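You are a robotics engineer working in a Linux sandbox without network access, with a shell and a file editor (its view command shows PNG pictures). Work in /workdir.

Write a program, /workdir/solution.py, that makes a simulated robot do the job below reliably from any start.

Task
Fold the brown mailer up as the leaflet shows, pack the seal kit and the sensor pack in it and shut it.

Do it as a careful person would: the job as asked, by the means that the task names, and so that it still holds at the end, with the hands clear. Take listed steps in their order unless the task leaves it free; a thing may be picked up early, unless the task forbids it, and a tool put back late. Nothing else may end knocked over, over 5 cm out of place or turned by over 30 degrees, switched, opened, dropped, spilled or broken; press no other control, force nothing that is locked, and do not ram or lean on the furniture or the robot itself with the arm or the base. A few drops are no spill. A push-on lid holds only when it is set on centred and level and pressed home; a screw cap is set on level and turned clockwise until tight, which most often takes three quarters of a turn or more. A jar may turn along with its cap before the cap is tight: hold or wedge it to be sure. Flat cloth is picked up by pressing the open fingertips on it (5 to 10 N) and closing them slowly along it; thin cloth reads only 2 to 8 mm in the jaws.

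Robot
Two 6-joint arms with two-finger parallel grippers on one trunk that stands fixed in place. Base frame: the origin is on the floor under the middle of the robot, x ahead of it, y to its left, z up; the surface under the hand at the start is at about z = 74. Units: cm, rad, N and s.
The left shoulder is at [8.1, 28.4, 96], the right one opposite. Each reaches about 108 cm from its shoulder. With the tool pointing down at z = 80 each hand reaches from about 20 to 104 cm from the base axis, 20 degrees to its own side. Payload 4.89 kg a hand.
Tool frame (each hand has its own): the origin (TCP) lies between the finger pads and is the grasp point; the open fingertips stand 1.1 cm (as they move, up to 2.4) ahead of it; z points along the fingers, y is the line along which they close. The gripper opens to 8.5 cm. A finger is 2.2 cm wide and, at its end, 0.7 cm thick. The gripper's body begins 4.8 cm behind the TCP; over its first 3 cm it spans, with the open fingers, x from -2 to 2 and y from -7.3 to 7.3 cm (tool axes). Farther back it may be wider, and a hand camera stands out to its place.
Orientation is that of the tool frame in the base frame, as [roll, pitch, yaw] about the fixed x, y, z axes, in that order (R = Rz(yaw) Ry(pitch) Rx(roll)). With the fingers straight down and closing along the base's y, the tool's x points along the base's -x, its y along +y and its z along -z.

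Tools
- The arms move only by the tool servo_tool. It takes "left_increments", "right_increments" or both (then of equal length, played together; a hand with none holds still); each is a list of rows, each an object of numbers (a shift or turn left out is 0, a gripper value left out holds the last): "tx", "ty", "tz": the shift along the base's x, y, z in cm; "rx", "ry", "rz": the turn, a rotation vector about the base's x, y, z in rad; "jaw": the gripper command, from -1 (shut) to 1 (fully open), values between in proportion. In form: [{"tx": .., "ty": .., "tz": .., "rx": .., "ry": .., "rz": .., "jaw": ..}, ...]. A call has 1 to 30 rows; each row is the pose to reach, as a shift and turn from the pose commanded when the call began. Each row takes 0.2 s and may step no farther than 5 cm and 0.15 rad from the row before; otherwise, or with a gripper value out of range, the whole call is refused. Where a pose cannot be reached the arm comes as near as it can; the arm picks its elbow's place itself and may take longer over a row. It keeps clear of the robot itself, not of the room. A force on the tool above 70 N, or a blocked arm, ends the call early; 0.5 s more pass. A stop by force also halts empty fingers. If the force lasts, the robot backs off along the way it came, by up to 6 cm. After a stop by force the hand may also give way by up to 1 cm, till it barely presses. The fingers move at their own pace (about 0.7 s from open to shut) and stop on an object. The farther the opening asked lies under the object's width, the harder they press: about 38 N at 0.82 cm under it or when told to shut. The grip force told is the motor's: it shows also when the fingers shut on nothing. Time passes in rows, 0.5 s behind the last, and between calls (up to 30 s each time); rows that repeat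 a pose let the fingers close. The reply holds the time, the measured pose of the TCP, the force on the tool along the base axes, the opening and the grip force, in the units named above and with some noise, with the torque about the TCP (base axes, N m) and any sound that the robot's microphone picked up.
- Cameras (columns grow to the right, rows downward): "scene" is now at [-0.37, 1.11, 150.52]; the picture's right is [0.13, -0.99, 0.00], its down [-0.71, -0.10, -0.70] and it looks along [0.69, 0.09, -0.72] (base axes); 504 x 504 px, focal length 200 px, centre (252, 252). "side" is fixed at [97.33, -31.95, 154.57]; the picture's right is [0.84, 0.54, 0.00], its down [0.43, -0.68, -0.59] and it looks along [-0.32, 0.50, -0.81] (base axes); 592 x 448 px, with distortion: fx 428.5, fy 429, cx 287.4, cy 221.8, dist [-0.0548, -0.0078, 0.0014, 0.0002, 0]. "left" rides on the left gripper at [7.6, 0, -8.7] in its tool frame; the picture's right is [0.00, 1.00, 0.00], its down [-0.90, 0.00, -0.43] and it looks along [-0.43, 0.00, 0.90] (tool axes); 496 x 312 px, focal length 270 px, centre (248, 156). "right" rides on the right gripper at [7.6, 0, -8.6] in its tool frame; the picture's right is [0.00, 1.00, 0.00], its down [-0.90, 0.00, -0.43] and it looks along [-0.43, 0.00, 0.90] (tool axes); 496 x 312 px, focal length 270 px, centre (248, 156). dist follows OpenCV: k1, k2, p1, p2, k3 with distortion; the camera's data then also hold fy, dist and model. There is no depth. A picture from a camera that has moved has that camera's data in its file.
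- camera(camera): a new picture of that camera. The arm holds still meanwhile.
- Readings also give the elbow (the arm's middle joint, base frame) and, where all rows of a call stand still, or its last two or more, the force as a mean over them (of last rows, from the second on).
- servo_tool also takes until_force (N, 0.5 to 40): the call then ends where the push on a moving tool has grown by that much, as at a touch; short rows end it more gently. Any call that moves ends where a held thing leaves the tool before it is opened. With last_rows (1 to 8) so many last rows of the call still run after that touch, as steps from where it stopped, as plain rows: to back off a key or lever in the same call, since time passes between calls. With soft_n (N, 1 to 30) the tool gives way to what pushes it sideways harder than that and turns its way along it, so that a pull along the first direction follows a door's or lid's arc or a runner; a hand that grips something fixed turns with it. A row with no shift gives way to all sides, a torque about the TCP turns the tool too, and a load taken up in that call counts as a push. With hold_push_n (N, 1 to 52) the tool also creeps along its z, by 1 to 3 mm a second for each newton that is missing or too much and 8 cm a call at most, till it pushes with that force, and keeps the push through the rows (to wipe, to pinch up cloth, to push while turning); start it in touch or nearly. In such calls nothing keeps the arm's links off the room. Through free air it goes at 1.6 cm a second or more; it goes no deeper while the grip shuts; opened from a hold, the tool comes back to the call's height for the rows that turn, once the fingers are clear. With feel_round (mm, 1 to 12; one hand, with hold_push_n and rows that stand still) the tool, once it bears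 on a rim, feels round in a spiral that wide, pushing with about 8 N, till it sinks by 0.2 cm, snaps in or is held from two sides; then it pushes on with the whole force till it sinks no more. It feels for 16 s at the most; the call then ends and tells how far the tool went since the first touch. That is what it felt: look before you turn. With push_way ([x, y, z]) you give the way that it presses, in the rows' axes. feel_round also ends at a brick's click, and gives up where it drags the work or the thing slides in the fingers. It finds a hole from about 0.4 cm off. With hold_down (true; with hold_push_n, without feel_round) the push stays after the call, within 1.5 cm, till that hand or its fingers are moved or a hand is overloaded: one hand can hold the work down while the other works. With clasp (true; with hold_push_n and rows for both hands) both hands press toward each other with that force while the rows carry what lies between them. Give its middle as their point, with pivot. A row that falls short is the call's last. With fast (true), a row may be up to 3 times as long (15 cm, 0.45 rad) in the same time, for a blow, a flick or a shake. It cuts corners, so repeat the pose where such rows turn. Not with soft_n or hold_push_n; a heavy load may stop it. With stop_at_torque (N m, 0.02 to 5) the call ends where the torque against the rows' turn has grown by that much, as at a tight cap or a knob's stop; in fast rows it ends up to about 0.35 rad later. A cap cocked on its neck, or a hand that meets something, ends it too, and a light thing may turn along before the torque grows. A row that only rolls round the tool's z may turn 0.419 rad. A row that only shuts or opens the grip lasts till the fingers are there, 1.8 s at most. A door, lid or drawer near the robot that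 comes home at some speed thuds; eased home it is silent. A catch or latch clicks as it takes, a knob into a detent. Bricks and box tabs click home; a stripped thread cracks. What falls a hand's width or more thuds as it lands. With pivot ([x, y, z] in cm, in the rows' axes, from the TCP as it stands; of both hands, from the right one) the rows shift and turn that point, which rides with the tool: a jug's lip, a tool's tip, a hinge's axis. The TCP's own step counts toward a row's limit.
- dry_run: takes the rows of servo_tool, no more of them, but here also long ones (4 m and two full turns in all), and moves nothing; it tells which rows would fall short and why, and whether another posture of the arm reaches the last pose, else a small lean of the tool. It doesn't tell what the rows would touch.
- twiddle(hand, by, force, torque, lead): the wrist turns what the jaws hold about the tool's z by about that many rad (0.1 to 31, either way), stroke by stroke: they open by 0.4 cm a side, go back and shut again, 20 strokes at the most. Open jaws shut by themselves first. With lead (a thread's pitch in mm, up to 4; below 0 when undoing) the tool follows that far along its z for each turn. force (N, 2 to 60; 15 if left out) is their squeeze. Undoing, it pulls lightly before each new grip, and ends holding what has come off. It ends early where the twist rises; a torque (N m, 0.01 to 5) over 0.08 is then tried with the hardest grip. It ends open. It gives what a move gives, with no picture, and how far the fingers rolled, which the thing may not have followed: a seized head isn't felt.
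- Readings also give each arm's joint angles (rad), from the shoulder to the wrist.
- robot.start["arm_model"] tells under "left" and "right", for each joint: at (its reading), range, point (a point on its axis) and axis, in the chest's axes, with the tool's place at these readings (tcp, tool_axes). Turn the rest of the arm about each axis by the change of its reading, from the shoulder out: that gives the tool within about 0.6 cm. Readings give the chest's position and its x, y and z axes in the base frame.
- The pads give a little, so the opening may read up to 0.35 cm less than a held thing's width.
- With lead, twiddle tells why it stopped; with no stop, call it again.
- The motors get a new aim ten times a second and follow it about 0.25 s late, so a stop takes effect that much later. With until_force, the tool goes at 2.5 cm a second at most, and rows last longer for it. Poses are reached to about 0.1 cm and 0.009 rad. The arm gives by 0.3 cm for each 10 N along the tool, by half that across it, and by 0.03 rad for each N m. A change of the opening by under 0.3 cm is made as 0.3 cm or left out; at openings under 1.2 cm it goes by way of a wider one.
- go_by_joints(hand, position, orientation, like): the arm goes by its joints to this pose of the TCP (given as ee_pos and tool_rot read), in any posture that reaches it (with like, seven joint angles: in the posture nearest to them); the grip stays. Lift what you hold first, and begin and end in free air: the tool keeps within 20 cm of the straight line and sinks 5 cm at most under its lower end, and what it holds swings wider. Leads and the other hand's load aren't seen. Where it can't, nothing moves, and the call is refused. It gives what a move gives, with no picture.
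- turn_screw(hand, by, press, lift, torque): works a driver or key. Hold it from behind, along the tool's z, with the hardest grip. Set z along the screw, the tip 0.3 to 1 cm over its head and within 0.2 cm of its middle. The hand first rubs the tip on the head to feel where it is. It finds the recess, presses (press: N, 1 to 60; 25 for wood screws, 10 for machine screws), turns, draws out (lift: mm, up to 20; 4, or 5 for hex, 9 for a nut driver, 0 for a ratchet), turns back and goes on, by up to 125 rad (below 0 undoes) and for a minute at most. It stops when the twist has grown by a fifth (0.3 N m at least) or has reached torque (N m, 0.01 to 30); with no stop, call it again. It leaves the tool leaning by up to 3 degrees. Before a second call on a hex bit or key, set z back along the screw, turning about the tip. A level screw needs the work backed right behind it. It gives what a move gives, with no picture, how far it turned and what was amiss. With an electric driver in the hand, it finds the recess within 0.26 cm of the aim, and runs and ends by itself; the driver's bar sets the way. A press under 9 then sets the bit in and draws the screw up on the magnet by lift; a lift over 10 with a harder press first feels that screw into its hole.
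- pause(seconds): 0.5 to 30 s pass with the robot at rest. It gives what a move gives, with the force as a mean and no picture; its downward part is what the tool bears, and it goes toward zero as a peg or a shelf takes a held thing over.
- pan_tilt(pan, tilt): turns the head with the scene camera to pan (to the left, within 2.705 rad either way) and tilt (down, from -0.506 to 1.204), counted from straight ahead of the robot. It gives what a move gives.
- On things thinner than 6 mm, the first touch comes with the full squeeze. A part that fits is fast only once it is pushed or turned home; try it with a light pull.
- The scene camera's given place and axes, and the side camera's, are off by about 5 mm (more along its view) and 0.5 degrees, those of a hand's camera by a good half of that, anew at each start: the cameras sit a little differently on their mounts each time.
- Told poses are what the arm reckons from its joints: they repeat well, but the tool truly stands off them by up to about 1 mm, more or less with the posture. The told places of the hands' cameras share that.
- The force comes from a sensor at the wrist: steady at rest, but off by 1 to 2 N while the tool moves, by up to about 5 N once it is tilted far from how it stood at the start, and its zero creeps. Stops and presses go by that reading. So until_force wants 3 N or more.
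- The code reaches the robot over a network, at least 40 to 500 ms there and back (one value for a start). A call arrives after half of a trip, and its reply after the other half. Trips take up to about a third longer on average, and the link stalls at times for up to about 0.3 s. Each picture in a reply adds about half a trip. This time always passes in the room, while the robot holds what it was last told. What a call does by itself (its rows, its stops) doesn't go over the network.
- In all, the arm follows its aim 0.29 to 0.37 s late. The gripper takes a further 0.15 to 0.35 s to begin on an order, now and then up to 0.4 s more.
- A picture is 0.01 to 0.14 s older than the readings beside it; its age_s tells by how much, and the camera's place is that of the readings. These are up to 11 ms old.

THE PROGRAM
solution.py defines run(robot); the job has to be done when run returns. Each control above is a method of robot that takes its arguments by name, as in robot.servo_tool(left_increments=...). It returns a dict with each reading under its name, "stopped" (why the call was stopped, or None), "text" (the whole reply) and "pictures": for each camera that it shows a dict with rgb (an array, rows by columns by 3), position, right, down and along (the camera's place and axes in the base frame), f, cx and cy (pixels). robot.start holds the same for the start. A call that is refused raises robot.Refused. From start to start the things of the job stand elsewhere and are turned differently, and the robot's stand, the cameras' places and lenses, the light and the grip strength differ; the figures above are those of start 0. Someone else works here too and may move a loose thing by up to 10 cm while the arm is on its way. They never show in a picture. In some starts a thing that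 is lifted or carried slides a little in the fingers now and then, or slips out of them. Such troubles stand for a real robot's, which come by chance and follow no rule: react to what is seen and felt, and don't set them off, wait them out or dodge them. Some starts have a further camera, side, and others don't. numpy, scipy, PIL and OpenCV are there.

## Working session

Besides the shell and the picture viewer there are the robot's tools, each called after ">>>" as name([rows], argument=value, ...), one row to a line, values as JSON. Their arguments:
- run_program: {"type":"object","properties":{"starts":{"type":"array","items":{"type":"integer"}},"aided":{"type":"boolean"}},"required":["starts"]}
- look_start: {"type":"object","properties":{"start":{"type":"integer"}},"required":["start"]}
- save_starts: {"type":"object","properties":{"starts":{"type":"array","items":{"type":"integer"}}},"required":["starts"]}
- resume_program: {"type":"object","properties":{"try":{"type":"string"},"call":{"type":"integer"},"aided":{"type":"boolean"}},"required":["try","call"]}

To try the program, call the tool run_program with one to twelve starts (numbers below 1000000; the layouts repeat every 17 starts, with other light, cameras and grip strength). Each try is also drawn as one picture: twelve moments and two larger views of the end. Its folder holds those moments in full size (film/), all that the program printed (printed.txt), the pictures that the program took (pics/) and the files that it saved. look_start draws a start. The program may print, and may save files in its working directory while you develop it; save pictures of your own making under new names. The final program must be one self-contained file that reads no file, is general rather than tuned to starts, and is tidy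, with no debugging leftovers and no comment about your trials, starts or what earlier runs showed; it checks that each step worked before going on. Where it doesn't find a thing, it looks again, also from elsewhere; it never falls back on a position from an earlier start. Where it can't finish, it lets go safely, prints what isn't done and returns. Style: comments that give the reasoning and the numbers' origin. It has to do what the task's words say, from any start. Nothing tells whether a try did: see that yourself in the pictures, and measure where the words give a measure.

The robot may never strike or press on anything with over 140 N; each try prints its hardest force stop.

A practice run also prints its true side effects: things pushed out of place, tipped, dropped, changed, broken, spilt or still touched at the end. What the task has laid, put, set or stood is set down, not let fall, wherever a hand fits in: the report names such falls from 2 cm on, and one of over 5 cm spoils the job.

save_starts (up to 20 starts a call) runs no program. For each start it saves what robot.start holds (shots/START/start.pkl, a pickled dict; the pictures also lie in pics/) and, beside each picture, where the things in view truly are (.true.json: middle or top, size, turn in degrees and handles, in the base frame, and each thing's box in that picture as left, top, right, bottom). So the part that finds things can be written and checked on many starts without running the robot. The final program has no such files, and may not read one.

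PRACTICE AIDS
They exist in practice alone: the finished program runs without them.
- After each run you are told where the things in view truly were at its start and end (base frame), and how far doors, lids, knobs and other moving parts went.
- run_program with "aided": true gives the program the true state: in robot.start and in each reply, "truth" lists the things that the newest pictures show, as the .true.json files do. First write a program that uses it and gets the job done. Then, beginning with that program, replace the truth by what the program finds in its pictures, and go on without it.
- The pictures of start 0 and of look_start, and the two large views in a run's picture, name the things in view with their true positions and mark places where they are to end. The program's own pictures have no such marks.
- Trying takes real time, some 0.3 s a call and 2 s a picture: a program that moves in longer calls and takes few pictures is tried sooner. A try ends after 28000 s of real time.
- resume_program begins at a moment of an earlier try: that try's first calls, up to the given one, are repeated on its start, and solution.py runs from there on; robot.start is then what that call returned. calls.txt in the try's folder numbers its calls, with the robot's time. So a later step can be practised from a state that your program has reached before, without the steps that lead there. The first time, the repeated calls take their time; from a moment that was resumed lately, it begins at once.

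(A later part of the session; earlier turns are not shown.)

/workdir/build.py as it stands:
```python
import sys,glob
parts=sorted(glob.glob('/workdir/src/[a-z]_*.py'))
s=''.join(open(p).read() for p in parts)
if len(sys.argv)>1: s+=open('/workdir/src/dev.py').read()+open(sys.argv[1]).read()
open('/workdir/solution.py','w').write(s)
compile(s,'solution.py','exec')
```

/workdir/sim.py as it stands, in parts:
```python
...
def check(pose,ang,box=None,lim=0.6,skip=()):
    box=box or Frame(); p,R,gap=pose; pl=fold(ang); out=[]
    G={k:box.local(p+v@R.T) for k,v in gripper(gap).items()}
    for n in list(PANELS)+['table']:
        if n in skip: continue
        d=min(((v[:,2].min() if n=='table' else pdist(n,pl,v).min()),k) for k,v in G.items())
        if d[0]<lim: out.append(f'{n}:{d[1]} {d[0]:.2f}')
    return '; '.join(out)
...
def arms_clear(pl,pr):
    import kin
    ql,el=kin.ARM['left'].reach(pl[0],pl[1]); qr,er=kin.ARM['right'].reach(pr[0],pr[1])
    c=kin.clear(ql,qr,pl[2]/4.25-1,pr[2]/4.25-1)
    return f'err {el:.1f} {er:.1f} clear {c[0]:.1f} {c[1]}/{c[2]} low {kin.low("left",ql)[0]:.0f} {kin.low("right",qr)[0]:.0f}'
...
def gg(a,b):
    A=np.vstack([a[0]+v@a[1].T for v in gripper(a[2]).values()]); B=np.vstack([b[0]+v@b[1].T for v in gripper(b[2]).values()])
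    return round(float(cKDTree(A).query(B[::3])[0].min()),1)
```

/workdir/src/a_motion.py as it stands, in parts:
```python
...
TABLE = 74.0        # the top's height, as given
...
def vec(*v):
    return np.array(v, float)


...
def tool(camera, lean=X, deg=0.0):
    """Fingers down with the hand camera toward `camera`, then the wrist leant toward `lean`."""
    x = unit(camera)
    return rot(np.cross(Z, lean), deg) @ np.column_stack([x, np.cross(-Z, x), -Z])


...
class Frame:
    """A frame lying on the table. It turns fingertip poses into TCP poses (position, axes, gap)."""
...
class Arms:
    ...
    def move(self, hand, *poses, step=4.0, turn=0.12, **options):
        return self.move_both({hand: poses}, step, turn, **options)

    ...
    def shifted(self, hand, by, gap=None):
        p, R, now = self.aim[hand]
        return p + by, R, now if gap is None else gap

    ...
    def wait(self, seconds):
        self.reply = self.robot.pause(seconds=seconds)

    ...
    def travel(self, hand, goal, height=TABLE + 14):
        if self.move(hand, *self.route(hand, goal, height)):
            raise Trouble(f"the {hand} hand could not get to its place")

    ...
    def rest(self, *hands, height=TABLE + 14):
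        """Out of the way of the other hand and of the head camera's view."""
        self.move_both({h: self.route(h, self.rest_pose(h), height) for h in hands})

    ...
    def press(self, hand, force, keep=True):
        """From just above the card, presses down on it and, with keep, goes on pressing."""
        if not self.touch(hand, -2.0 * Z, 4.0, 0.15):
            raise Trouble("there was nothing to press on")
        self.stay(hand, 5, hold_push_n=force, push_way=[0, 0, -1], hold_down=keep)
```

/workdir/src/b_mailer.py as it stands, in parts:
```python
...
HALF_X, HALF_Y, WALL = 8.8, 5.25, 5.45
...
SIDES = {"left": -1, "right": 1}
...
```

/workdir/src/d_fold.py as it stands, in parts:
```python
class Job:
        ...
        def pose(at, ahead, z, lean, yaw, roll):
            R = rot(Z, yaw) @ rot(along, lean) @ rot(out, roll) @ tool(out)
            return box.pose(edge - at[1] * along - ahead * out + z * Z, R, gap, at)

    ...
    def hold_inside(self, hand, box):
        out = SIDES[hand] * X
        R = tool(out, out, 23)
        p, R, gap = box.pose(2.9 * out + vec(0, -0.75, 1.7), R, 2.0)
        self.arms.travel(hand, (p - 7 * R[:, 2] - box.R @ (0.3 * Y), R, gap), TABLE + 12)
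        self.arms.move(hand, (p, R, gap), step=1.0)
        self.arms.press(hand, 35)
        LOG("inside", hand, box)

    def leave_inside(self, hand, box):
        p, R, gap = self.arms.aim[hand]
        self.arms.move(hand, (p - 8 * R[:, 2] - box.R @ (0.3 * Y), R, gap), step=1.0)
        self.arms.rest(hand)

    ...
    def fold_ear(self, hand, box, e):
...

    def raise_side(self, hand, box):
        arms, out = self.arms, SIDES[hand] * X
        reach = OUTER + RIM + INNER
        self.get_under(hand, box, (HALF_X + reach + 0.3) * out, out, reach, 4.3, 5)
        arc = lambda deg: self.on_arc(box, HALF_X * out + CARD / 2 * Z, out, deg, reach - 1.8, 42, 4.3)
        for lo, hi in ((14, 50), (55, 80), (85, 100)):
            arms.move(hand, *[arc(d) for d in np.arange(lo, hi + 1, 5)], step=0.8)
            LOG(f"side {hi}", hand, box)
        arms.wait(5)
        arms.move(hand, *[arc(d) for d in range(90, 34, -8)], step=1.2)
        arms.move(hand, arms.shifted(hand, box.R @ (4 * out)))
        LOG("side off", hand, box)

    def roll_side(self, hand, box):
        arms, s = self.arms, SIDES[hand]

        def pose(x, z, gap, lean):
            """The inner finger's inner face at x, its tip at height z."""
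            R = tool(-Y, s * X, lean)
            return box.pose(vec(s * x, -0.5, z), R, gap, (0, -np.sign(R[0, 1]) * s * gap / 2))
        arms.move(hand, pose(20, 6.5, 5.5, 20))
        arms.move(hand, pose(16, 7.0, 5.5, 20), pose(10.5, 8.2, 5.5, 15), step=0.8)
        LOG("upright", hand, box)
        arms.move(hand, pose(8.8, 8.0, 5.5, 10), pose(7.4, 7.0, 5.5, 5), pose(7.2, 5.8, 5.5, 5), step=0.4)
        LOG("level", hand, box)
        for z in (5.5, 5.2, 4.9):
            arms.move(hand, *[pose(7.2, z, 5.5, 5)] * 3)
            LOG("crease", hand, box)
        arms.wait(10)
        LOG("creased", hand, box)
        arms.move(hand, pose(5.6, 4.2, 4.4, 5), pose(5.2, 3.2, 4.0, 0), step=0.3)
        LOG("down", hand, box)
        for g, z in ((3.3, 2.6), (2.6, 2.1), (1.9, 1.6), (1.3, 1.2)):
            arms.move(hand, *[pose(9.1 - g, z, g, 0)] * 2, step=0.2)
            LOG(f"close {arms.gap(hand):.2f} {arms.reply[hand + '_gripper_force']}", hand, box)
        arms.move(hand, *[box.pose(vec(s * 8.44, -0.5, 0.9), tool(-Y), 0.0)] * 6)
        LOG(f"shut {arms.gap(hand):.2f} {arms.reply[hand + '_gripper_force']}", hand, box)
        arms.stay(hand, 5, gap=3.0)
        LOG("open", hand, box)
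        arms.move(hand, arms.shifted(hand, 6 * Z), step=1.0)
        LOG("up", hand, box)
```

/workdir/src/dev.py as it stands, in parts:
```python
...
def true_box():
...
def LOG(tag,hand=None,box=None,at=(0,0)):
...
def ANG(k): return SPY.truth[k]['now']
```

>>> resume_program(try="020_start3", call=109, aided=true)

```text
start 3: the program ran to its end; ended at 434 s after 16 calls; force stops 0; side effects: spares box is still touched; spares box right inner is still touched; picture: runs/021_start3/film.png
truly, at the start (base frame, cm): brown mailer middle [62.1, -1.8, 74.1], turned -99.0 degrees; seal kit middle [66.8, 29.9, 74.8], turned -10.0 degrees; brown mailer inside top [62.5, -1.9, 74.3], turned -99.0 degrees; sensor pack middle [63.5, -27.0, 74.8], turned -110.0 degrees; brown mailer right inner wall middle [59.4, -19.3, 74.1], turned to 0.0 degrees (shut 90.0, open 0.0); brown mailer right wall top middle [59.9, -16.3, 74.1], turned to 0.0 degrees (shut 90.0, open 0.0); brown mailer right front ear middle [52.7, -11.3, 74.1], turned to -0.0 degrees (shut 90.0, open 0.0); brown mailer right outer wall middle [60.3, -13.3, 74.1], turned to -0.0 degrees (shut 90.0, open 0.0); brown mailer left inner wall middle [64.8, 15.7, 74.1], turned to 0.0 degrees (shut 90.0, open 0.0); brown mailer left wall top middle [64.3, 12.7, 74.1], turned to 0.0 degrees (shut 90.0, open 0.0); brown mailer right back ear middle [68.2, -13.7, 74.1], turned to 0.0 degrees (shut 90.0, open 0.0); brown mailer left front ear middle [56.0, 10.0, 74.1], turned to -0.0 degrees (shut 90.0, open 0.0); brown mailer left outer wall middle [63.8, 9.7, 74.1], turned to -0.0 degrees (shut 90.0, open 0.0); brown mailer front wall middle [54.2, -0.6, 74.1], turned to 0.0 degrees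 (shut 90.0, open 0.0); brown mailer right lid wing middle [76.4, -13.8, 74.1], turned to 0.0 degrees (shut 90.0, open 0.0); brown mailer left back ear middle [71.5, 7.6, 74.1], turned to 0.0 degrees (shut 90.0, open 0.0)
truly, at the end (base frame, cm): brown mailer middle [55.5, 0.0, 74.1], turned -90.0 degrees; seal kit middle [66.8, 29.9, 74.8], turned -10.0 degrees; brown mailer inside top [55.9, 0.0, 74.3], turned -90.0 degrees; sensor pack middle [65.7, -29.5, 74.8], turned -140.0 degrees; brown mailer right inner wall middle [55.5, -6.3, 81.1], turned to 16.6 degrees (shut 90.0, open 0.0); brown mailer right wall top middle [55.5, -9.0, 79.9], turned to 55.0 degrees (shut 90.0, open 0.0); brown mailer front wall middle [49.8, 0.0, 76.8], turned to 81.5 degrees (shut 90.0, open 0.0); brown mailer right outer wall middle [55.5, -9.1, 76.9], turned to 85.5 degrees (shut 90.0, open 0.0); brown mailer right front ear middle [52.1, -8.6, 77.1], turned to 88.7 degrees (shut 90.0, open 0.0); brown mailer right back ear middle [58.9, -8.6, 77.1], turned to 88.7 degrees (shut 90.0, open 0.0); brown mailer back wall middle [61.1, 0.0, 76.9], turned to 81.5 degrees (shut 90.0, open 0.0); brown mailer right lid wing middle [62.3, -9.7, 84.7], turned to 0.0 degrees (shut 90.0, open 0.0); brown mailer left outer wall middle [55.5, 11.6, 74.2], turned to 0.2 degrees (shut 90.0, open 0.0); brown mailer left front ear middle [49.5, 10.7, 76.7], turned to -8.3 degrees (shut 90.0, open 0.0); brown mailer left back ear middle [61.4, 10.7, 76.7], turned to -7.8 degrees (shut 90.0, open 0.0); brown mailer left wall top middle [55.5, 14.7, 74.2], turned to -0.5 degrees (shut 90.0, open 0.0)
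truly, parts that move: brown mailer right inner wall turns from 90 (shut) to 0 (open) degrees: 0 at the start, 0 to 35.7 on the way, 16.6 at the end; brown mailer right wall top turns from 90 (shut) to 0 (open) degrees: 0 at the start, 0 to 82.8 on the way, 55 at the end; brown mailer right front ear turns from 90 (shut) to 0 (open) degrees: -0 at the start, -8.4 to 151.5 on the way, 88.7 at the end; brown mailer right outer wall turns from 90 (shut) to 0 (open) degrees: -0 at the start, -0 to 93 on the way, 85.5 at the end; brown mailer left inner wall turns from 90 (shut) to 0 (open) degrees: 0 at the start, 0 to 0.5 on the way, 0.5 at the end; brown mailer left wall top turns from 90 (shut) to 0 (open) degrees: 0 at the start, -0.6 to 0 on the way, -0.5 at the end; brown mailer right back ear turns from 90 (shut) to 0 (open) degrees: 0 at the start, -7.9 to 150.1 on the way, 88.7 at the end; brown mailer left front ear turns from 90 (shut) to 0 (open) degrees: -0 at the start, -8.4 to -0 on the way, -8.3 at the end
2 upright r[13.22 -0.51  7.49] F[ 1.1 -1.   0.2] M[0. 0.] -0 F79 B78 lfe-8 lbe-8 rfe91 rbe90 rO85 rW2 rI2
3 level r[ 9.97 -0.47  5.87] F[ 0.1 -0.7  6.3] M[0. 0.] -0 F79 B78 lfe-8 lbe-8 rfe106 rbe104 rO93 rW69 rI10
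4 crease r[ 9.85 -0.46  5.66] F[-1.2 -1.7  9.3] M[0. 0.] -0 F79 B78 lfe-8 lbe-8 rfe104 rbe105 rO92 rW73 rI13
5 crease r[ 9.8  -0.45  5.5 ] F[-2.3 -2.3 12. ] M[0. 0.] -0 F79 B79 lfe-8 lbe-8 rfe102 rbe103 rO91 rW76 rI18
6 crease r[ 9.71 -0.46  5.24] F[-5.2 -2.4 12.1] M[0. 0.] -0 F79 B78 lfe-8 lbe-8 rfe91 rbe88 rO85 rW80 rI19
7 creased r[ 9.78 -0.45  5.1 ] F[-4.2 -1.6  8.9] M[0. 0.] -0 F79 B79 lfe-8 lbe-8 rfe87 rbe87 rO81 rW83 rI16
8 down r[ 7.28 -0.45  3.68] F[ 1.7 -1.1 10.1] M[0. 0.] -0 F81 B81 lfe-8 lbe-8 rfe109 rbe110 rO90 rW81 rI14
9 close 3.79 6.0 r[ 7.64 -0.39  3.13] F[ 6.5 -1.2 10.4] M[0. 0.] -0 F81 B81 lfe-8 lbe-8 rfe107 rbe107 rO92 rW81 rI10
10 close 3.49 16.9 r[ 7.94 -0.39  2.98] F[ 5.3 -1.7 17. ] M[0. 0.] -0 F81 B81 lfe-8 lbe-8 rfe103 rbe103 rO91 rW80 rI15
11 close 3.49 16.4 r[ 8.14 -0.39  2.42] F[ 1.4  0.2 15.4] M[0. 0.] -0 F80 B80 lfe-8 lbe-8 rfe98 rbe98 rO89 rW78 rI28
12 close 3.51 15.2 r[ 8.37 -0.39  2.1 ] F[-0.4 -1.5 16.6] M[0. 0.] -0 F80 B80 lfe-8 lbe-8 rfe91 rbe91 rO87 rW78 rI36
13 shut 3.51 14.7 r[ 8.37 -0.37  2.07] F[-0.7 -2.6 22. ] M[0. 0.] -0 F81 B81 lfe-8 lbe-8 rfe90 rbe90 rO87 rW80 rI34
14 ht; 15 open r[ 8.29 -0.34  2.03] F[-0.4 -3.3 24.6] M[0. 0.] -0 F81 B81 lfe-8 lbe-8 rfe92 rbe92 rO88 rW82 rI31
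16 up r[ 8.49 -0.57  6.86] F[-0.2 -0.9  0.2] M[0. 0.] -0 F82 B82 lfe-8 lbe-8 rfe89 rbe89 rO84 rW55 rI17
16 end r[ 8.49 -0.57  6.86] F[-0.2 -0.9  0.2] M[0. 0.] -0 F82 B82 lfe-8 lbe-8 rfe89 rbe89 rO84 rW55 rI17
```

```bash
cd /workdir && python3 - <<'E'
p='src/d_fold.py'; s=open(p).read()
old=s[s.index('        arms.move(hand, pose(8.8, 8.0, 5.5, 10)'):s.index('        for g, z in ((3.3, 2.6)')]
new='''        arms.move(hand, *[pose(8.9 + 3.2 * np.cos(a), 5.7 + 3.0 * np.sin(a), 5.5, 10) for a in np.radians(range(90, 181, 15))], step=0.6)
        LOG("level", hand, box)
        arms.move(hand, pose(5.6, 4.9, 5.0, 8), step=0.3)
        arms.wait(8)
        LOG("creased", hand, box)
        arms.move(hand, pose(5.2, 3.2, 4.0, 0), step=0.3)
        LOG("down", hand, box)
'''
s=s.replace(old,new)
s=s.replace("R = tool(out, out, 23)\n        p, R, gap = box.pose(2.9 * out + vec(0, -0.75, 1.7), R, 2.0)","R = tool(out, out, 21)\n        p, R, gap = box.pose(3.0 * out + vec(0, -1.0, 1.7), R)")
s=s.replace("box.R @ (0.3 * Y), R, gap), TABLE + 12)","box.R @ (0.2 * Y), R, gap), TABLE + 12)")
s=s.replace('''    def raise_side(self''','''    def square_up(self, hand, box):
        """Bending the ears has opened the front and back walls a little: sets them upright again."""
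        arms, out = self.arms, SIDES[hand] * X
        R = tool(-Y, out, 25)
        arms.travel(hand, box.pose(6 * out + vec(0, -HALF_Y - 3.0, 4.4), R), TABLE + 12)
        arms.move(hand, box.pose(6 * out + vec(0, -HALF_Y - 1.3 + 0.15, 4.4), R), step=0.4)
        arms.wait(3)
        LOG("front in", hand, box)
        arms.move(hand, box.pose(6 * out + vec(0, -HALF_Y - 3.0, 4.4), R), step=0.6)
        R = tool(-Y, out, 60)
        arms.travel(hand, box.pose(16 * out + vec(0, HALF_Y + 5.0, 11.5), R), TABLE + 13)
        arms.move(hand, box.pose(9.5 * out + vec(0, HALF_Y + 5.0, 11.5), R), step=1.5)
        arms.move(hand, box.pose(9.5 * out + vec(0, HALF_Y + 1.3 - 1.0, 11.5), R), step=0.6)
        arms.wait(3)
        LOG("back in", hand, box)
        arms.move(hand, box.pose(9.5 * out + vec(0, HALF_Y + 3.5, 11.5), R), step=0.6)
        arms.move(hand, box.pose(17 * out + vec(0, HALF_Y + 3.5, 11.5), R), step=1.5)
        LOG("square", hand, box)

    def raise_side(self''')
open(p,'w').write(s)
E
cat > t.py <<'E'
def trial(job):
    a=job.arms
    box=true_box(); a.move('left',a.shifted('left',0.8*Z),step=.3); job.hold_inside('left',box)
    job.square_up('right',box)
    box=true_box(); job.raise_side('right',box)
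    if ANG('rO')<30: return
    job.roll_side('right',box)
    LOG('end','right',box)
E
python3 - <<'E'
from sim import *
box=Frame(55,0,-90); out=-X
H=box.pose(3.0*out+vec(0,-1,.67),tool(out,out,21))
print(check(H,{'front':90,'back':90,'left front ear':95,'left back ear':95,'left outer':90,'left rim':90,'left inner':90},box,1))
P=box.pose(vec(9.5,HALF_Y+.3,11.5),tool(-Y,X,60)); print(check(P,{'front':90,'back':92,'lid':4},box,1),gg(P,H),arms_clear(H,P))
P=box.pose(vec(6,-HALF_Y-1.15,4.4),tool(-Y,X,25)); print(check(P,{'front':91,'back':92},box,1),gg(P,H),arms_clear(H,P))
E
python3 build.py t.py
```

```text
base:pad+ -0.00; front:link- 0.16; lid:link+ 0.21; left wing:link+ 0.66; left rim:spr+ 0.95; left inner:spr+ 0.87; table:pad+ 0.28
right wing:fing+ -0.14 12.4 err 0.0 0.0 clear 12.9 box/fa low 7 14
front:fing- -0.08; right front ear:fing- 0.01 7.7 err 0.0 0.0 clear 7.3 box/kn low 7 11
```

>>> resume_program(try="020_start3", call=95, aided=true)

```text
start 3: the program ran to its end; ended at 465 s after 42 calls; force stops 0; side effects: spares box is still touched; spares box front is still touched; picture: runs/022_start3/film.png
truly, at the start (base frame, cm): brown mailer middle [62.1, -1.8, 74.1], turned -99.0 degrees; seal kit middle [66.8, 29.9, 74.8], turned -10.0 degrees; brown mailer inside top [62.5, -1.9, 74.3], turned -99.0 degrees; sensor pack middle [63.5, -27.0, 74.8], turned -110.0 degrees; brown mailer right inner wall middle [59.4, -19.3, 74.1], turned to 0.0 degrees (shut 90.0, open 0.0); brown mailer right wall top middle [59.9, -16.3, 74.1], turned to 0.0 degrees (shut 90.0, open 0.0); brown mailer right front ear middle [52.7, -11.3, 74.1], turned to -0.0 degrees (shut 90.0, open 0.0); brown mailer right outer wall middle [60.3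, -13.3, 74.1], turned to -0.0 degrees (shut 90.0, open 0.0); brown mailer left inner wall middle [64.8, 15.7, 74.1], turned to 0.0 degrees (shut 90.0, open 0.0); brown mailer left wall top middle [64.3, 12.7, 74.1], turned to 0.0 degrees (shut 90.0, open 0.0); brown mailer right back ear middle [68.2, -13.7, 74.1], turned to 0.0 degrees (shut 90.0, open 0.0); brown mailer left front ear middle [56.0, 10.0, 74.1], turned to -0.0 degrees (shut 90.0, open 0.0); brown mailer left outer wall middle [63.8, 9.7, 74.1], turned to -0.0 degrees (shut 90.0, open 0.0); brown mailer front wall middle [54.2, -0.6, 74.1], turned to 0.0 degrees (shut 90.0, open 0.0); brown mailer right lid wing middle [76.4, -13.8, 74.1], turned to 0.0 degrees (shut 90.0, open 0.0); brown mailer left back ear middle [71.5, 7.6, 74.1], turned to 0.0 degrees (shut 90.0, open 0.0)
truly, at the end (base frame, cm): brown mailer middle [55.7, -0.1, 74.1], turned -90.0 degrees; seal kit middle [66.8, 29.9, 74.8], turned -10.0 degrees; brown mailer inside top [56.1, -0.1, 74.3], turned -90.0 degrees; sensor pack middle [65.7, -29.5, 74.8], turned -140.0 degrees; brown mailer right wall top middle [55.7, -8.7, 79.7], turned to 80.5 degrees (shut 90.0, open 0.0); brown mailer front wall middle [50.3, -0.2, 76.9], turned to 87.7 degrees (shut 90.0, open 0.0); brown mailer right inner wall middle [55.7, -8.3, 77.1], turned to 98.7 degrees (shut 90.0, open 0.0); brown mailer right lid wing middle [61.2, -9.8, 84.8], turned to 1.5 degrees (shut 90.0, open 0.0); brown mailer right outer wall middle [55.7, -9.0, 76.9], turned to 89.5 degrees (shut 90.0, open 0.0); brown mailer right front ear middle [52.6, -8.7, 76.9], turned to 89.4 degrees (shut 90.0, open 0.0); brown mailer right back ear middle [58.8, -8.6, 76.9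], turned to 89.4 degrees (shut 90.0, open 0.0); brown mailer back wall middle [61.0, -0.1, 76.9], turned to 87.7 degrees (shut 90.0, open 0.0); brown mailer left front ear middle [49.9, 10.6, 76.7], turned to -8.3 degrees (shut 90.0, open 0.0); brown mailer left outer wall middle [55.6, 11.5, 74.2], turned to 0.2 degrees (shut 90.0, open 0.0); brown mailer left back ear middle [61.3, 10.6, 76.7], turned to -7.8 degrees (shut 90.0, open 0.0); brown mailer lid middle [61.2, -0.1, 84.7], turned to 1.4 degrees (shut 90.0, open 0.0)
truly, parts that move: brown mailer right inner wall turns from 90 (shut) to 0 (open) degrees: 0 at the start, 0 to 98.8 on the way, 98.7 at the end; brown mailer right wall top turns from 90 (shut) to 0 (open) degrees: 0 at the start, 0 to 98.8 on the way, 80.5 at the end; brown mailer right front ear turns from 90 (shut) to 0 (open) degrees: -0 at the start, -8.4 to 151.5 on the way, 89.4 at the end; brown mailer right outer wall turns from 90 (shut) to 0 (open) degrees: -0 at the start, -0 to 90.5 on the way, 89.5 at the end; brown mailer left inner wall turns from 90 (shut) to 0 (open) degrees: 0 at the start, 0 to 0.5 on the way, 0.5 at the end; brown mailer left wall top turns from 90 (shut) to 0 (open) degrees: 0 at the start, -0.6 to 0 on the way, -0.5 at the end; brown mailer right back ear turns from 90 (shut) to 0 (open) degrees: 0 at the start, -7.9 to 150.1 on the way, 89.4 at the end; brown mailer left front ear turns from 90 (shut) to 0 (open) degrees: -0 at the start, -8.4 to -0 on the way, -8.3 at the end
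.88  0.09] F[-0.7 -1.2  0.2] M[0. 0.] -0 F86 B86 Lid2 rG2? lfe-8 lbe-8 rfe91 rbe90?
19 push 0.00 3.5 r[20.61  2.85  0.05] F[1.7 0.1 0.9] M[0. 0.] -0 F86 B86 Lid2 rG2? lfe-8 lbe-8 rfe91 rbe90?
20 push 0.14 -0.9 r[20.6   2.88  0.05] F[ 5.9 -1.6  0.4] M[0. 0.] -0 F86 B86 Lid2 rG2? lfe-8 lbe-8 rfe91 rbe90?
21 lift r[20.53  2.82  1.1 ] F[5.  0.4 0.1] M[0. 0.] -0 F86 B86 Lid2 rG2? lfe-8 lbe-8 rfe91 rbe90? rO2 rW2 rI2
22 second r[20.52 -2.79  0.19] F[ 5.9 -1.   0. ] M[0. 0.] -0 F86 B86 Lid2 rG2? lfe-8 lbe-8 rfe91 rbe90? rO2 rW3 rI2
23 ramp r[19.27 -2.82  1.65] F[-0.  -0.9  1.1] M[0. 0.] -0 F86 B86 Lid2 rG2? lfe-8 lbe-8 rfe91 rbe90? rO8 rW6 rI5
24 side 50 r[16.08  0.    6.51] F[ 1.3 -1.7  0.7] M[0. 0.] -0 F86 B86 Lid2? rG2 lfe-8 lbe-8 rfe91 rbe90 rO43 rW8 rI7
25 side 80 r[11.54 -0.01  8.84] F[ 0.2 -1.5  1.3] M[0. 0.] -0 F86 B86 Lid2? rG2 lfe-8 lbe-8 rfe91 rbe90 rO75 rW7 rI6
26 side 100 r[8.21 0.   8.91] F[ 2.7 -1.3  1.2] M[0. 0.] -0 F86 B86 Lid2? rG2 lfe-8 lbe-8 rfe91 rbe90 rO90 rW13 rI10
29 side off r[20.9  -0.    5.72] F[ 0.1 -1.7  1.9] M[0. 0.] -0 F86 B86 rG2? lfe-8 lbe-8 rfe91 rbe90? rO50
31 upright r[13.2  -0.47  7.43] F[ 0.4 -1.3  0.5] M[0. 0.] -0 F86 B86 rG2 lfe-8 lbe-8 rfe91 rbe90 rO85 rW2 rI2
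32 level r[ 8.44 -0.51  5.33] F[0.9 0.1 3.9] M[0. 0.] -0 F86 B86 rG2 lfe-8 lbe-8 rfe91 rbe90 rO90 rW80 rI11
34 creased r[ 8.1  -0.51  4.6 ] F[-0.6 -0.7  2.4] M[0. 0.] -0 F86 B86 rG2 lfe-8 lbe-8 rfe90 rbe90 rO90 rW96 rI9
35 down r[ 7.22 -0.49  3.33] F[-1.4 -0.1  2.7] M[0. 0.] -0 F86 B86 rG2 lfe-8 lbe-8 rfe90 rbe90 rO90 rW99 rI30
36 close 3.32 1.2 r[ 7.38 -0.5   2.64] F[-1.8 -0.6  2.7] M[0. 0.] -0 F86 B86 rG2 lfe-8 lbe-8 rfe90 rbe90 rO90 rW99 rI42
37 close 2.65 0.8 r[ 7.74 -0.49  2.13] F[-2.8 -2.2  2.1] M[0. 0.] -0 F86 B86 rG2 lfe-8 lbe-8 rfe90 rbe90 rO90 rW99 rI56
38 close 2.24 10.0 r[ 7.91 -0.49  2.  ] F[-8.2 -2.9 10.4] M[0. 0.] -0 F86 B86 rG2 lfe-8 lbe-8 rfe89 rbe89 rO89 rW98 rI63
39 close 2.04 23.5 r[ 8.03 -0.5   2.  ] F[-10.8  -5.1  19.7] M[0. 0.] -0 F86 B86 rG2 lfe-8 lbe-8 rfe89 rbe89 rO89 rW90 rI73
40 shut 1.92 35.4 r[ 8.1  -0.49  2.02] F[-8.3 -7.4 24.6] M[0. 0.] -0 F86 B86 rG2 lfe-8 lbe-8 rfe89 rbe89 rO89 rW86 rI80
41 open r[ 8.22 -0.43  2.14] F[-1. -1.  0.] M[0.  0.1] -0 F86 B86 rG2 lfe-8 lbe-8 rfe89 rbe89 rO90 rW80 rI99
42 heard click, click
42 up r[ 8.44 -0.49  7.  ] F[-1.2 -0.8  0.1] M[0.  0.1] -0 F88 B88 rG2 lfe-8 lbe-8 rfe89 rbe89 rO90 rW80 rI99
42 end r[ 8.44 -0.49  7.  ] F[-1.2 -0.8  0.1] M[0.  0.1] -0 F88 B88 rG2 lfe-8 lbe-8 rfe89 rbe89 rO90 rW80 rI99
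```

```bash
cd /workdir && python3 - <<'E'
p='src/d_fold.py'; s=open(p).read()
s=s.replace("((3.3, 2.6), (2.6, 2.1), (1.9, 1.6), (1.3, 1.2))","((3.3, 2.5), (2.7, 2.2), (2.1, 2.2), (1.7, 2.3), (1.3, 2.3))").replace("vec(s * 8.44, -0.5, 0.9)","vec(s * 8.44, -0.5, 2.2)")
s=s.replace('''        LOG("up", hand, box)
''','''        LOG("up", hand, box)
        arms.move(hand, *[box.pose(vec(s * 8.44, -0.5, 7.0), tool(-Y))] * 4)
        arms.press(hand, 15, keep=False)
        LOG("rim", hand, box)
        arms.move(hand, arms.shifted(hand, 3 * Z), step=1.0)
        LOG("up", hand, box)
''')
open(p,'w').write(s)
E
cat > t.py <<'E'
def trial(job):
    a=job.arms
    box=true_box()
    job.roll_side('right',box)
    a.rest('right'); job.leave_inside('left',box); LOG('right done')
    if ANG('rO')<80: return
    box=true_box(); job.hold_inside('right',box)
    job.fold_ear('left',box,-1); job.fold_ear('left',box,1); a.rest('left'); LOG('ears','left',box)
    box=true_box(); job.raise_side('left',box)
    if ANG('lO')<30: return
    job.roll_side('left',box)
    a.rest('left'); job.leave_inside('right',box); LOG('left done')
E
python3 build.py t.py
```

```text
(no output)
```

>>> resume_program(try="022_start3", call=124, aided=true)

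```text
start 3: the program ran to its end; ended at 675 s after 79 calls; force stops 0; side effects: none; picture: runs/023_start3/film.png
truly, at the start (base frame, cm): brown mailer middle [62.1, -1.8, 74.1], turned -99.0 degrees; seal kit middle [66.8, 29.9, 74.8], turned -10.0 degrees; brown mailer inside top [62.5, -1.9, 74.3], turned -99.0 degrees; sensor pack middle [63.5, -27.0, 74.8], turned -110.0 degrees; brown mailer right inner wall middle [59.4, -19.3, 74.1], turned to 0.0 degrees (shut 90.0, open 0.0); brown mailer right wall top middle [59.9, -16.3, 74.1], turned to 0.0 degrees (shut 90.0, open 0.0); brown mailer right front ear middle [52.7, -11.3, 74.1], turned to -0.0 degrees (shut 90.0, open 0.0); brown mailer right outer wall middle [60.3, -13.3, 74.1], turned to -0.0 degrees (shut 90.0, open 0.0); brown mailer left inner wall middle [64.8, 15.7, 74.1], turned to 0.0 degrees (shut 90.0, open 0.0); brown mailer left wall top middle [64.3, 12.7, 74.1], turned to 0.0 degrees (shut 90.0, open 0.0); brown mailer right back ear middle [68.2, -13.7, 74.1], turned to 0.0 degrees (shut 90.0, open 0.0); brown mailer left front ear middle [56.0, 10.0, 74.1], turned to -0.0 degrees (shut 90.0, open 0.0); brown mailer left outer wall middle [63.8, 9.7, 74.1], turned to -0.0 degrees (shut 90.0, open 0.0); brown mailer front wall middle [54.2, -0.6, 74.1], turned to 0.0 degrees (shut 90.0, open 0.0); brown mailer right lid wing middle [76.4, -13.8, 74.1], turned to 0.0 degrees (shut 90.0, open 0.0); brown mailer left back ear middle [71.5, 7.6, 74.1], turned to 0.0 degrees (shut 90.0, open 0.0)
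truly, at the end (base frame, cm): brown mailer middle [55.6, -0.2, 74.1], turned -89.0 degrees; seal kit middle [66.8, 29.9, 74.8], turned -10.0 degrees; brown mailer inside top [56.0, -0.2, 74.3], turned -89.0 degrees; sensor pack middle [65.7, -29.5, 74.8], turned -140.0 degrees; brown mailer right lid wing middle [61.0, -9.9, 84.8], turned to 1.4 degrees (shut 90.0, open 0.0); brown mailer left lid wing middle [60.9, 9.5, 84.8], turned to -0.0 degrees (shut 90.0, open 0.0); brown mailer right wall top middle [55.7, -8.7, 79.7], turned to 84.8 degrees (shut 90.0, open 0.0); brown mailer left wall top middle [55.5, 8.3, 79.7], turned to 88.3 degrees (shut 90.0, open 0.0); brown mailer right outer wall middle [55.7, -9.1, 76.9], turned to 89.5 degrees (shut 90.0, open 0.0); brown mailer right front ear middle [52.7, -8.8, 76.8], turned to 89.4 degrees (shut 90.0, open 0.0); brown mailer right inner wall middle [55.7, -8.4, 77.0], turned to 94.4 degrees (shut 90.0, open 0.0); brown mailer tuck flap middle [61.0, -0.2, 92.2], turned to 1.3 degrees (shut 90.0, open 0.0); brown mailer left outer wall middle [55.5, 8.6, 76.9], turned to 89.5 degrees (shut 90.0, open 0.0); brown mailer right back ear middle [58.7, -8.7, 76.8], turned to 89.4 degrees (shut 90.0, open 0.0); brown mailer left front ear middle [52.5, 8.3, 76.8], turned to 89.4 degrees (shut 90.0, open 0.0); brown mailer left inner wall middle [55.5, 8.0, 77.0], turned to 91.9 degrees (shut 90.0, open 0.0)
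truly, parts that move: brown mailer right inner wall turns from 90 (shut) to 0 (open) degrees: 0 at the start, 0 to 110.7 on the way, 94.4 at the end; brown mailer right wall top turns from 90 (shut) to 0 (open) degrees: 0 at the start, 0 to 98.8 on the way, 84.8 at the end; brown mailer right front ear turns from 90 (shut) to 0 (open) degrees: -0 at the start, -0 to 90.7 on the way, 89.4 at the end; brown mailer right outer wall turns from 90 (shut) to 0 (open) degrees: -0 at the start, -0 to 90.5 on the way, 89.5 at the end; brown mailer left inner wall turns from 90 (shut) to 0 (open) degrees: 0 at the start, 0 to 110.3 on the way, 91.9 at the end; brown mailer left wall top turns from 90 (shut) to 0 (open) degrees: 0 at the start, -0.5 to 99.5 on the way, 88.3 at the end; brown mailer right back ear turns from 90 (shut) to 0 (open) degrees: 0 at the start, 0 to 90.5 on the way, 89.4 at the end; brown mailer left front ear turns from 90 (shut) to 0 (open) degrees: -0 at the start, -8.4 to 162.3 on the way, 89.4 at the end
rI94
51 ramp l[-19.2    2.83   1.59] F[ 1.6  1.8 -0.6] M[0. 0.] -0 F88 B88 lfe79? lbe92? lO8 lW6 lI6 rfe89 rbe89 rO90 rW85 rI94
52 side 50 l[-16.08  -0.07   6.43] F[ 1.3  1.4 -1.9] M[0. 0.] -0 F88 B88 lfe83 lbe92? lO43 lW8 lI7 rfe89 rbe89 rO90 rW85 rI94
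53 side 80 l[-11.45  -0.08   8.76] F[1.1 0.6 0.1] M[0. 0.] -0 F88 B88 lfe88 lbe92? lO76 lW7 lI6 rfe89 rbe89 rO90 rW85 rI94
54 side 100 l[-8.11 -0.13  8.77] F[-1.1  0.5  0.4] M[0. 0.] -0 F88 B88 lfe91 lbe92? lO90 lW15 lI12 rfe89 rbe89 rO90 rW85 rI94
57 side off l[-20.85  -0.14   5.58] F[ 2.  -0.3  0.4] M[0. 0.] -0 F88 B88 lfe91? lbe92? lO50 rfe89 rbe89 rO90 rW85 rI94
59 upright l[-13.11  -0.58   7.35] F[-0.3  0.6 -1. ] M[0. 0.] -0 F88 B88 lfe91 lbe92? lO86 lW2 lI2 rfe89 rbe89 rO90 rW85 rI94
60 level l[-8.39 -0.62  5.17] F[0.4 1.8 2.9] M[0. 0.] -0 F88 B88? lfe91 lbe92 lO90 lW83 lI10 rfe89 rbe89 rO90 rW85 rI94
62 creased l[-8.09 -0.63  4.46] F[0.1 0.9 2.4] M[0. 0.] 1 F88 B88 lfe91 lbe92 lO90 lW99 lI10 rfe89 rbe89 rO90 rW85 rI94
63 down l[-7.14 -0.58  3.13] F[1.3 0.6 2.4] M[0. 0.] 1 F88 B88 lfe91 lbe91 lO90 lW100 lI30 rfe89 rbe89 rO90 rW85 rI94
64 ht; 65 close 3.32 0.9 l[-7.38 -0.55  2.51] F[ 2.6 -0.9  0. ] M[0. 0.] 1 F88 B88 lfe90 lbe90 lO90 lW99 lI43 rfe89 rbe89 rO90 rW85 rI94
66 close 2.76 0.7 l[-7.75 -0.49  2.22] F[1.8 1.  0.6] M[0. 0.] 1 F88 B88 lfe90 lbe90 lO90 lW99 lI52 rfe89 rbe89 rO90 rW85 rI94
67 close 2.24 5.1 l[-7.97 -0.47  2.18] F[ 2.8  0.4 -0.2] M[0. 0.] 1 F88 B88 lfe89 lbe89 lO89 lW98 lI61 rfe89 rbe89 rO90 rW85 rI94
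68 close 2.11 13.0 l[-8.06 -0.49  2.19] F[ 6.7  2.7 -3.1] M[0. 0.] 1 F88 B88 lfe89 lbe89 lO89 lW94 lI66 rfe89 rbe89 rO90 rW85 rI94
69 close 1.64 13.1 l[-8.3  -0.47  2.31] F[ 6.   1.6 -0.5] M[0. 0.] 1 F88 B88 lfe89 lbe89 lO89 lW78 lI90 rfe89 rbe89 rO90 rW85 rI94
70 shut 0.92 14.5 l[-8.58 -0.49  2.37] F[-0.6 -0.2  4.2] M[0. 0.] 1 F88 B88 lfe90 lbe90 lO90 lW70 lI110 rfe89 rbe89 rO90 rW85 rI94
71 open l[-8.59 -0.49  2.51] F[ 1.3 -0.2 -0.9] M[0. 0.] 1 F88 B88 lfe90 lbe90 lO90 lW78 lI101 rfe89 rbe89 rO90 rW85 rI94
72 up l[-8.47 -0.48  8.33] F[ 1.4 -0.  -0.3] M[0. 0.] 1 F88 B88 lfe90 lbe90? lO90 lW78 lI101 rfe89 rbe89 rO90 rW85 rI94
74 heard click, click
75 rim l[-8.33 -0.47  5.8 ] F[ 1.  -1.6 15.3] M[0. 0.] 1 F89 B88? lfe90 lbe90 lO90 lW88 lI92 rfe89 rbe89 rO90 rW85 rI94
76 up l[-8.46 -0.52  8.07] F[ 0.6 -0.1 -0.6] M[0. 0.] 1 F89 B89 lfe89 lbe90? lO90 lW88 lI92 rfe89 rbe89 rO90 rW85 rI94
79 left done M[55.6, -0.2, 74.1] -89.0 F89? B89? lfe89 lbe90? lO90 lW88 lI92 rfe89 rbe89 rO90 rW85 rI94
```

```bash
cd /workdir; head -22 runs/023_start3/printed.txt | cut -c1-170
```

```text
2 upright r[13.18 -0.48  7.49] F[ 0.3 -1.1  0.1] M[0. 0.] -0 F86 B86 rG2 lfe-8 lbe-8 rfe91 rbe90 rO85 rW2 rI2
3 level r[ 8.43 -0.44  5.35] F[0.4 0.1 3.6] M[0. 0.] -0 F86 B86 rG2 lfe-8 lbe-8 rfe91 rbe90 rO90 rW80 rI11
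5 creased r[ 8.11 -0.44  4.65] F[-1.   0.   2.1] M[0. 0.] -0 F86 B86 rG2 lfe-8 lbe-8 rfe91 rbe90 rO90 rW96 rI9
6 down r[ 7.19 -0.41  3.29] F[-0.7 -1.6  3.1] M[0. 0.] -0 F86 B86 rG2 lfe-8 lbe-8 rfe90 rbe90 rO90 rW99 rI28
7 close 3.28 0.9 r[ 7.4  -0.45  2.56] F[-2.2 -1.9  2.3] M[0. 0.] -0 F86 B86 rG2 lfe-8 lbe-8 rfe90 rbe90 rO90 rW99 rI43
8 close 2.72 1.1 r[ 7.75 -0.49  2.27] F[-2.6 -0.5  3.2] M[0. 0.] -0 F86 B86 rG2 lfe-8 lbe-8 rfe90 rbe90 rO90 rW99 rI54
9 ht; 10 close 2.16 1.8 r[ 8.   -0.49  2.24] F[-3.  -2.6  1.5] M[0. 0.] -0 F86 B86 rG2 lfe-8 lbe-8 rfe89 rbe89 rO89 rW96 rI64
11 close 2.00 12.1 r[ 8.06 -0.48  2.26] F[-6.1  1.1 -1.8] M[0. 0.] -0 F86 B86 rG2 lfe-8 lbe-8 rfe89 rbe89 rO89 rW92 rI71
12 close 1.64 13.0 r[ 8.24 -0.49  2.37] F[-6.4  0.5  0. ] M[0. 0.] -0 F86 B86 rG2 lfe-8 lbe-8 rfe89 rbe89 rO89 rW79 rI90
13 shut 0.92 22.7 r[ 8.53 -0.48  2.38] F[ 1.2 -3.2  4.8] M[0. 0.] -0 F86 B86 rG2 lfe-8 lbe-8 rfe90 rbe90 rO90 rW69 rI111
14 open r[ 8.53 -0.47  2.45] F[-1.2 -1.2 -0.1] M[0.  0.1] -0 F86 B86 rG2 lfe-8 lbe-8 rfe89 rbe89 rO90 rW78 rI102
15 up r[ 8.44 -0.53  8.3 ] F[-0.5 -1.   0. ] M[0.  0.1] -0 F86 B86 rG2 lfe-8 lbe-8 rfe89 rbe89 rO90 rW78 rI101
17 heard click, click
18 rim r[ 8.38 -0.46  5.76] F[-1.3 -3.2 14.3] M[0.  0.1] -0 F88 B88 rG2 lfe-8 lbe-8 rfe90 rbe90 rO90 rW85 rI96
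19 up r[ 8.45 -0.47  8.11] F[-0.6 -1.1  0.3] M[0.  0.1] -0 F88 B88 rG2 lfe-8 lbe-8 rfe89 rbe89 rO90 rW85 rI94
22 right done M[55.6, 0.1, 74.1] -90.0 F88? B88? rG2 lfe-8 lbe-8 rfe89 rbe89? rO90 rW85 rI94
26 inside r[ 3.06 -1.03  0.59] F[ 1.3 -9.5 35.1] M[0. 0.] -0 F88 B88 rG2 lfe-8 lbe-8 rfe89 rbe89 rO90 rW85 rI94
29 ear 60 l[-11.42  -3.27   1.05] F[ 0.6 -0.6  0.7] M[0. 0.] -0 F88 B88 rG2? lfe53 lbe-8 rfe89 rbe89 rO90 rW85 rI94
30 ear 130 l[-7.88 -1.51  1.05] F[-0.1  0.7  0.5] M[0. 0.] -0 F88 B88 rG2? lfe121 lbe-8 rfe89 rbe89 rO90 rW85 rI94
31 ear 160 l[-5.91 -2.83  1.02] F[-3.9  3.7 -1.2] M[0. 0.] -0 F88 B88 rG2? lfe162 lbe-8 rfe89 rbe89 rO90 rW85 rI94
34 ear off l[-15.47  -2.65   6.05] F[ 2.   0.8 -0.4] M[0. 0.] -0 F88 B88 rG2? lfe97 lbe-8? rfe89 rbe89 rO90 rW85 rI94
37 ear 60 l[-11.06   2.84   1.06] F[1.2 0.9 0.2] M[0. 0.] -0 F88 B88 rG2? lfe97 lbe61 rfe89 rbe89 rO90 rW85 rI94
```

```bash
cd /workdir; grep -n "EAR_X, e" -A2 src/d_fold.py; grep -n "EAR_X, e" runs/020_start3/solution.py; sed -n 22,30p runs/023_start3/printed.txt | cut -c1-150
```

```text
178:        tip = vec(s * EAR_X, e * HALF_Y, 2.4) + 3.3 * along
179-        return box.pose(tip + (bulk(R, -normal, 2.7) + CARD / 2 + off) * normal, R)
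180-
233:                ("back ear", "back", EAR_X, ear),
430:        tip = vec(s * EAR_X, e * HALF_Y, 2.4) + 3.3 * along
37 ear 60 l[-11.06   2.84   1.06] F[1.2 0.9 0.2] M[0. 0.] -0 F88 B88 rG2? lfe97 lbe61 rfe89 rbe89 rO90 rW85 rI94
38 ear 130 l[-7.51  1.58  1.12] F[ 0.6 -0.6  0.2] M[0. 0.] -0 F88 B88 rG2? lfe97 lbe123 rfe89 rbe89 rO90 rW85 rI94
39 ear 160 l[-5.79  2.76  1.05] F[ 0.4 -0.8 -0.7] M[0. 0.] -0 F88 B88 rG2? lfe97 lbe154 rfe89 rbe89 rO90 rW85 rI94
42 ear off l[-15.13   2.18   6.03] F[ 2.6  1.4 -0.1] M[0. 0.] -0 F88 B88 rG2? lfe79? lbe92 rfe89 rbe89 rO90 rW85 rI94
43 ears l[-33.82  -3.57  26.25] F[ 1.   0.4 -0.9] M[0.  0.1] -0 F88 B88 lfe79 lbe92 rfe89 rbe89 rO90 rW85 rI94
45 table l[-21.3   -2.89   0.07] F[-0.4 -0.3  6.5] M[0. 0.] -0 F88 B88 lfe79? lbe92? rfe89 rbe89 rO90 rW85 rI94
47 push 0.00 3.6 l[-20.7   -2.86   0.08] F[-4.2  0.1  6. ] M[0. 0.] -0 F88 B88 lfe79? lbe92? rfe89 rbe89 rO90 rW85 rI94
48 push 0.15 -0.2 l[-20.69  -2.85   0.07] F[-8.3  0.2  6.5] M[0. 0.] -0 F88 B88 lfe79? lbe92? rfe89 rbe89 rO90 rW85 rI94
49 lift l[-20.62  -2.88   0.82] F[-7.9  0.3  0.5] M[0. 0.] -0 F88 B88 lfe79? lbe92? lW2 lI2 rfe89 rbe89 rO90 rW85 rI94
```

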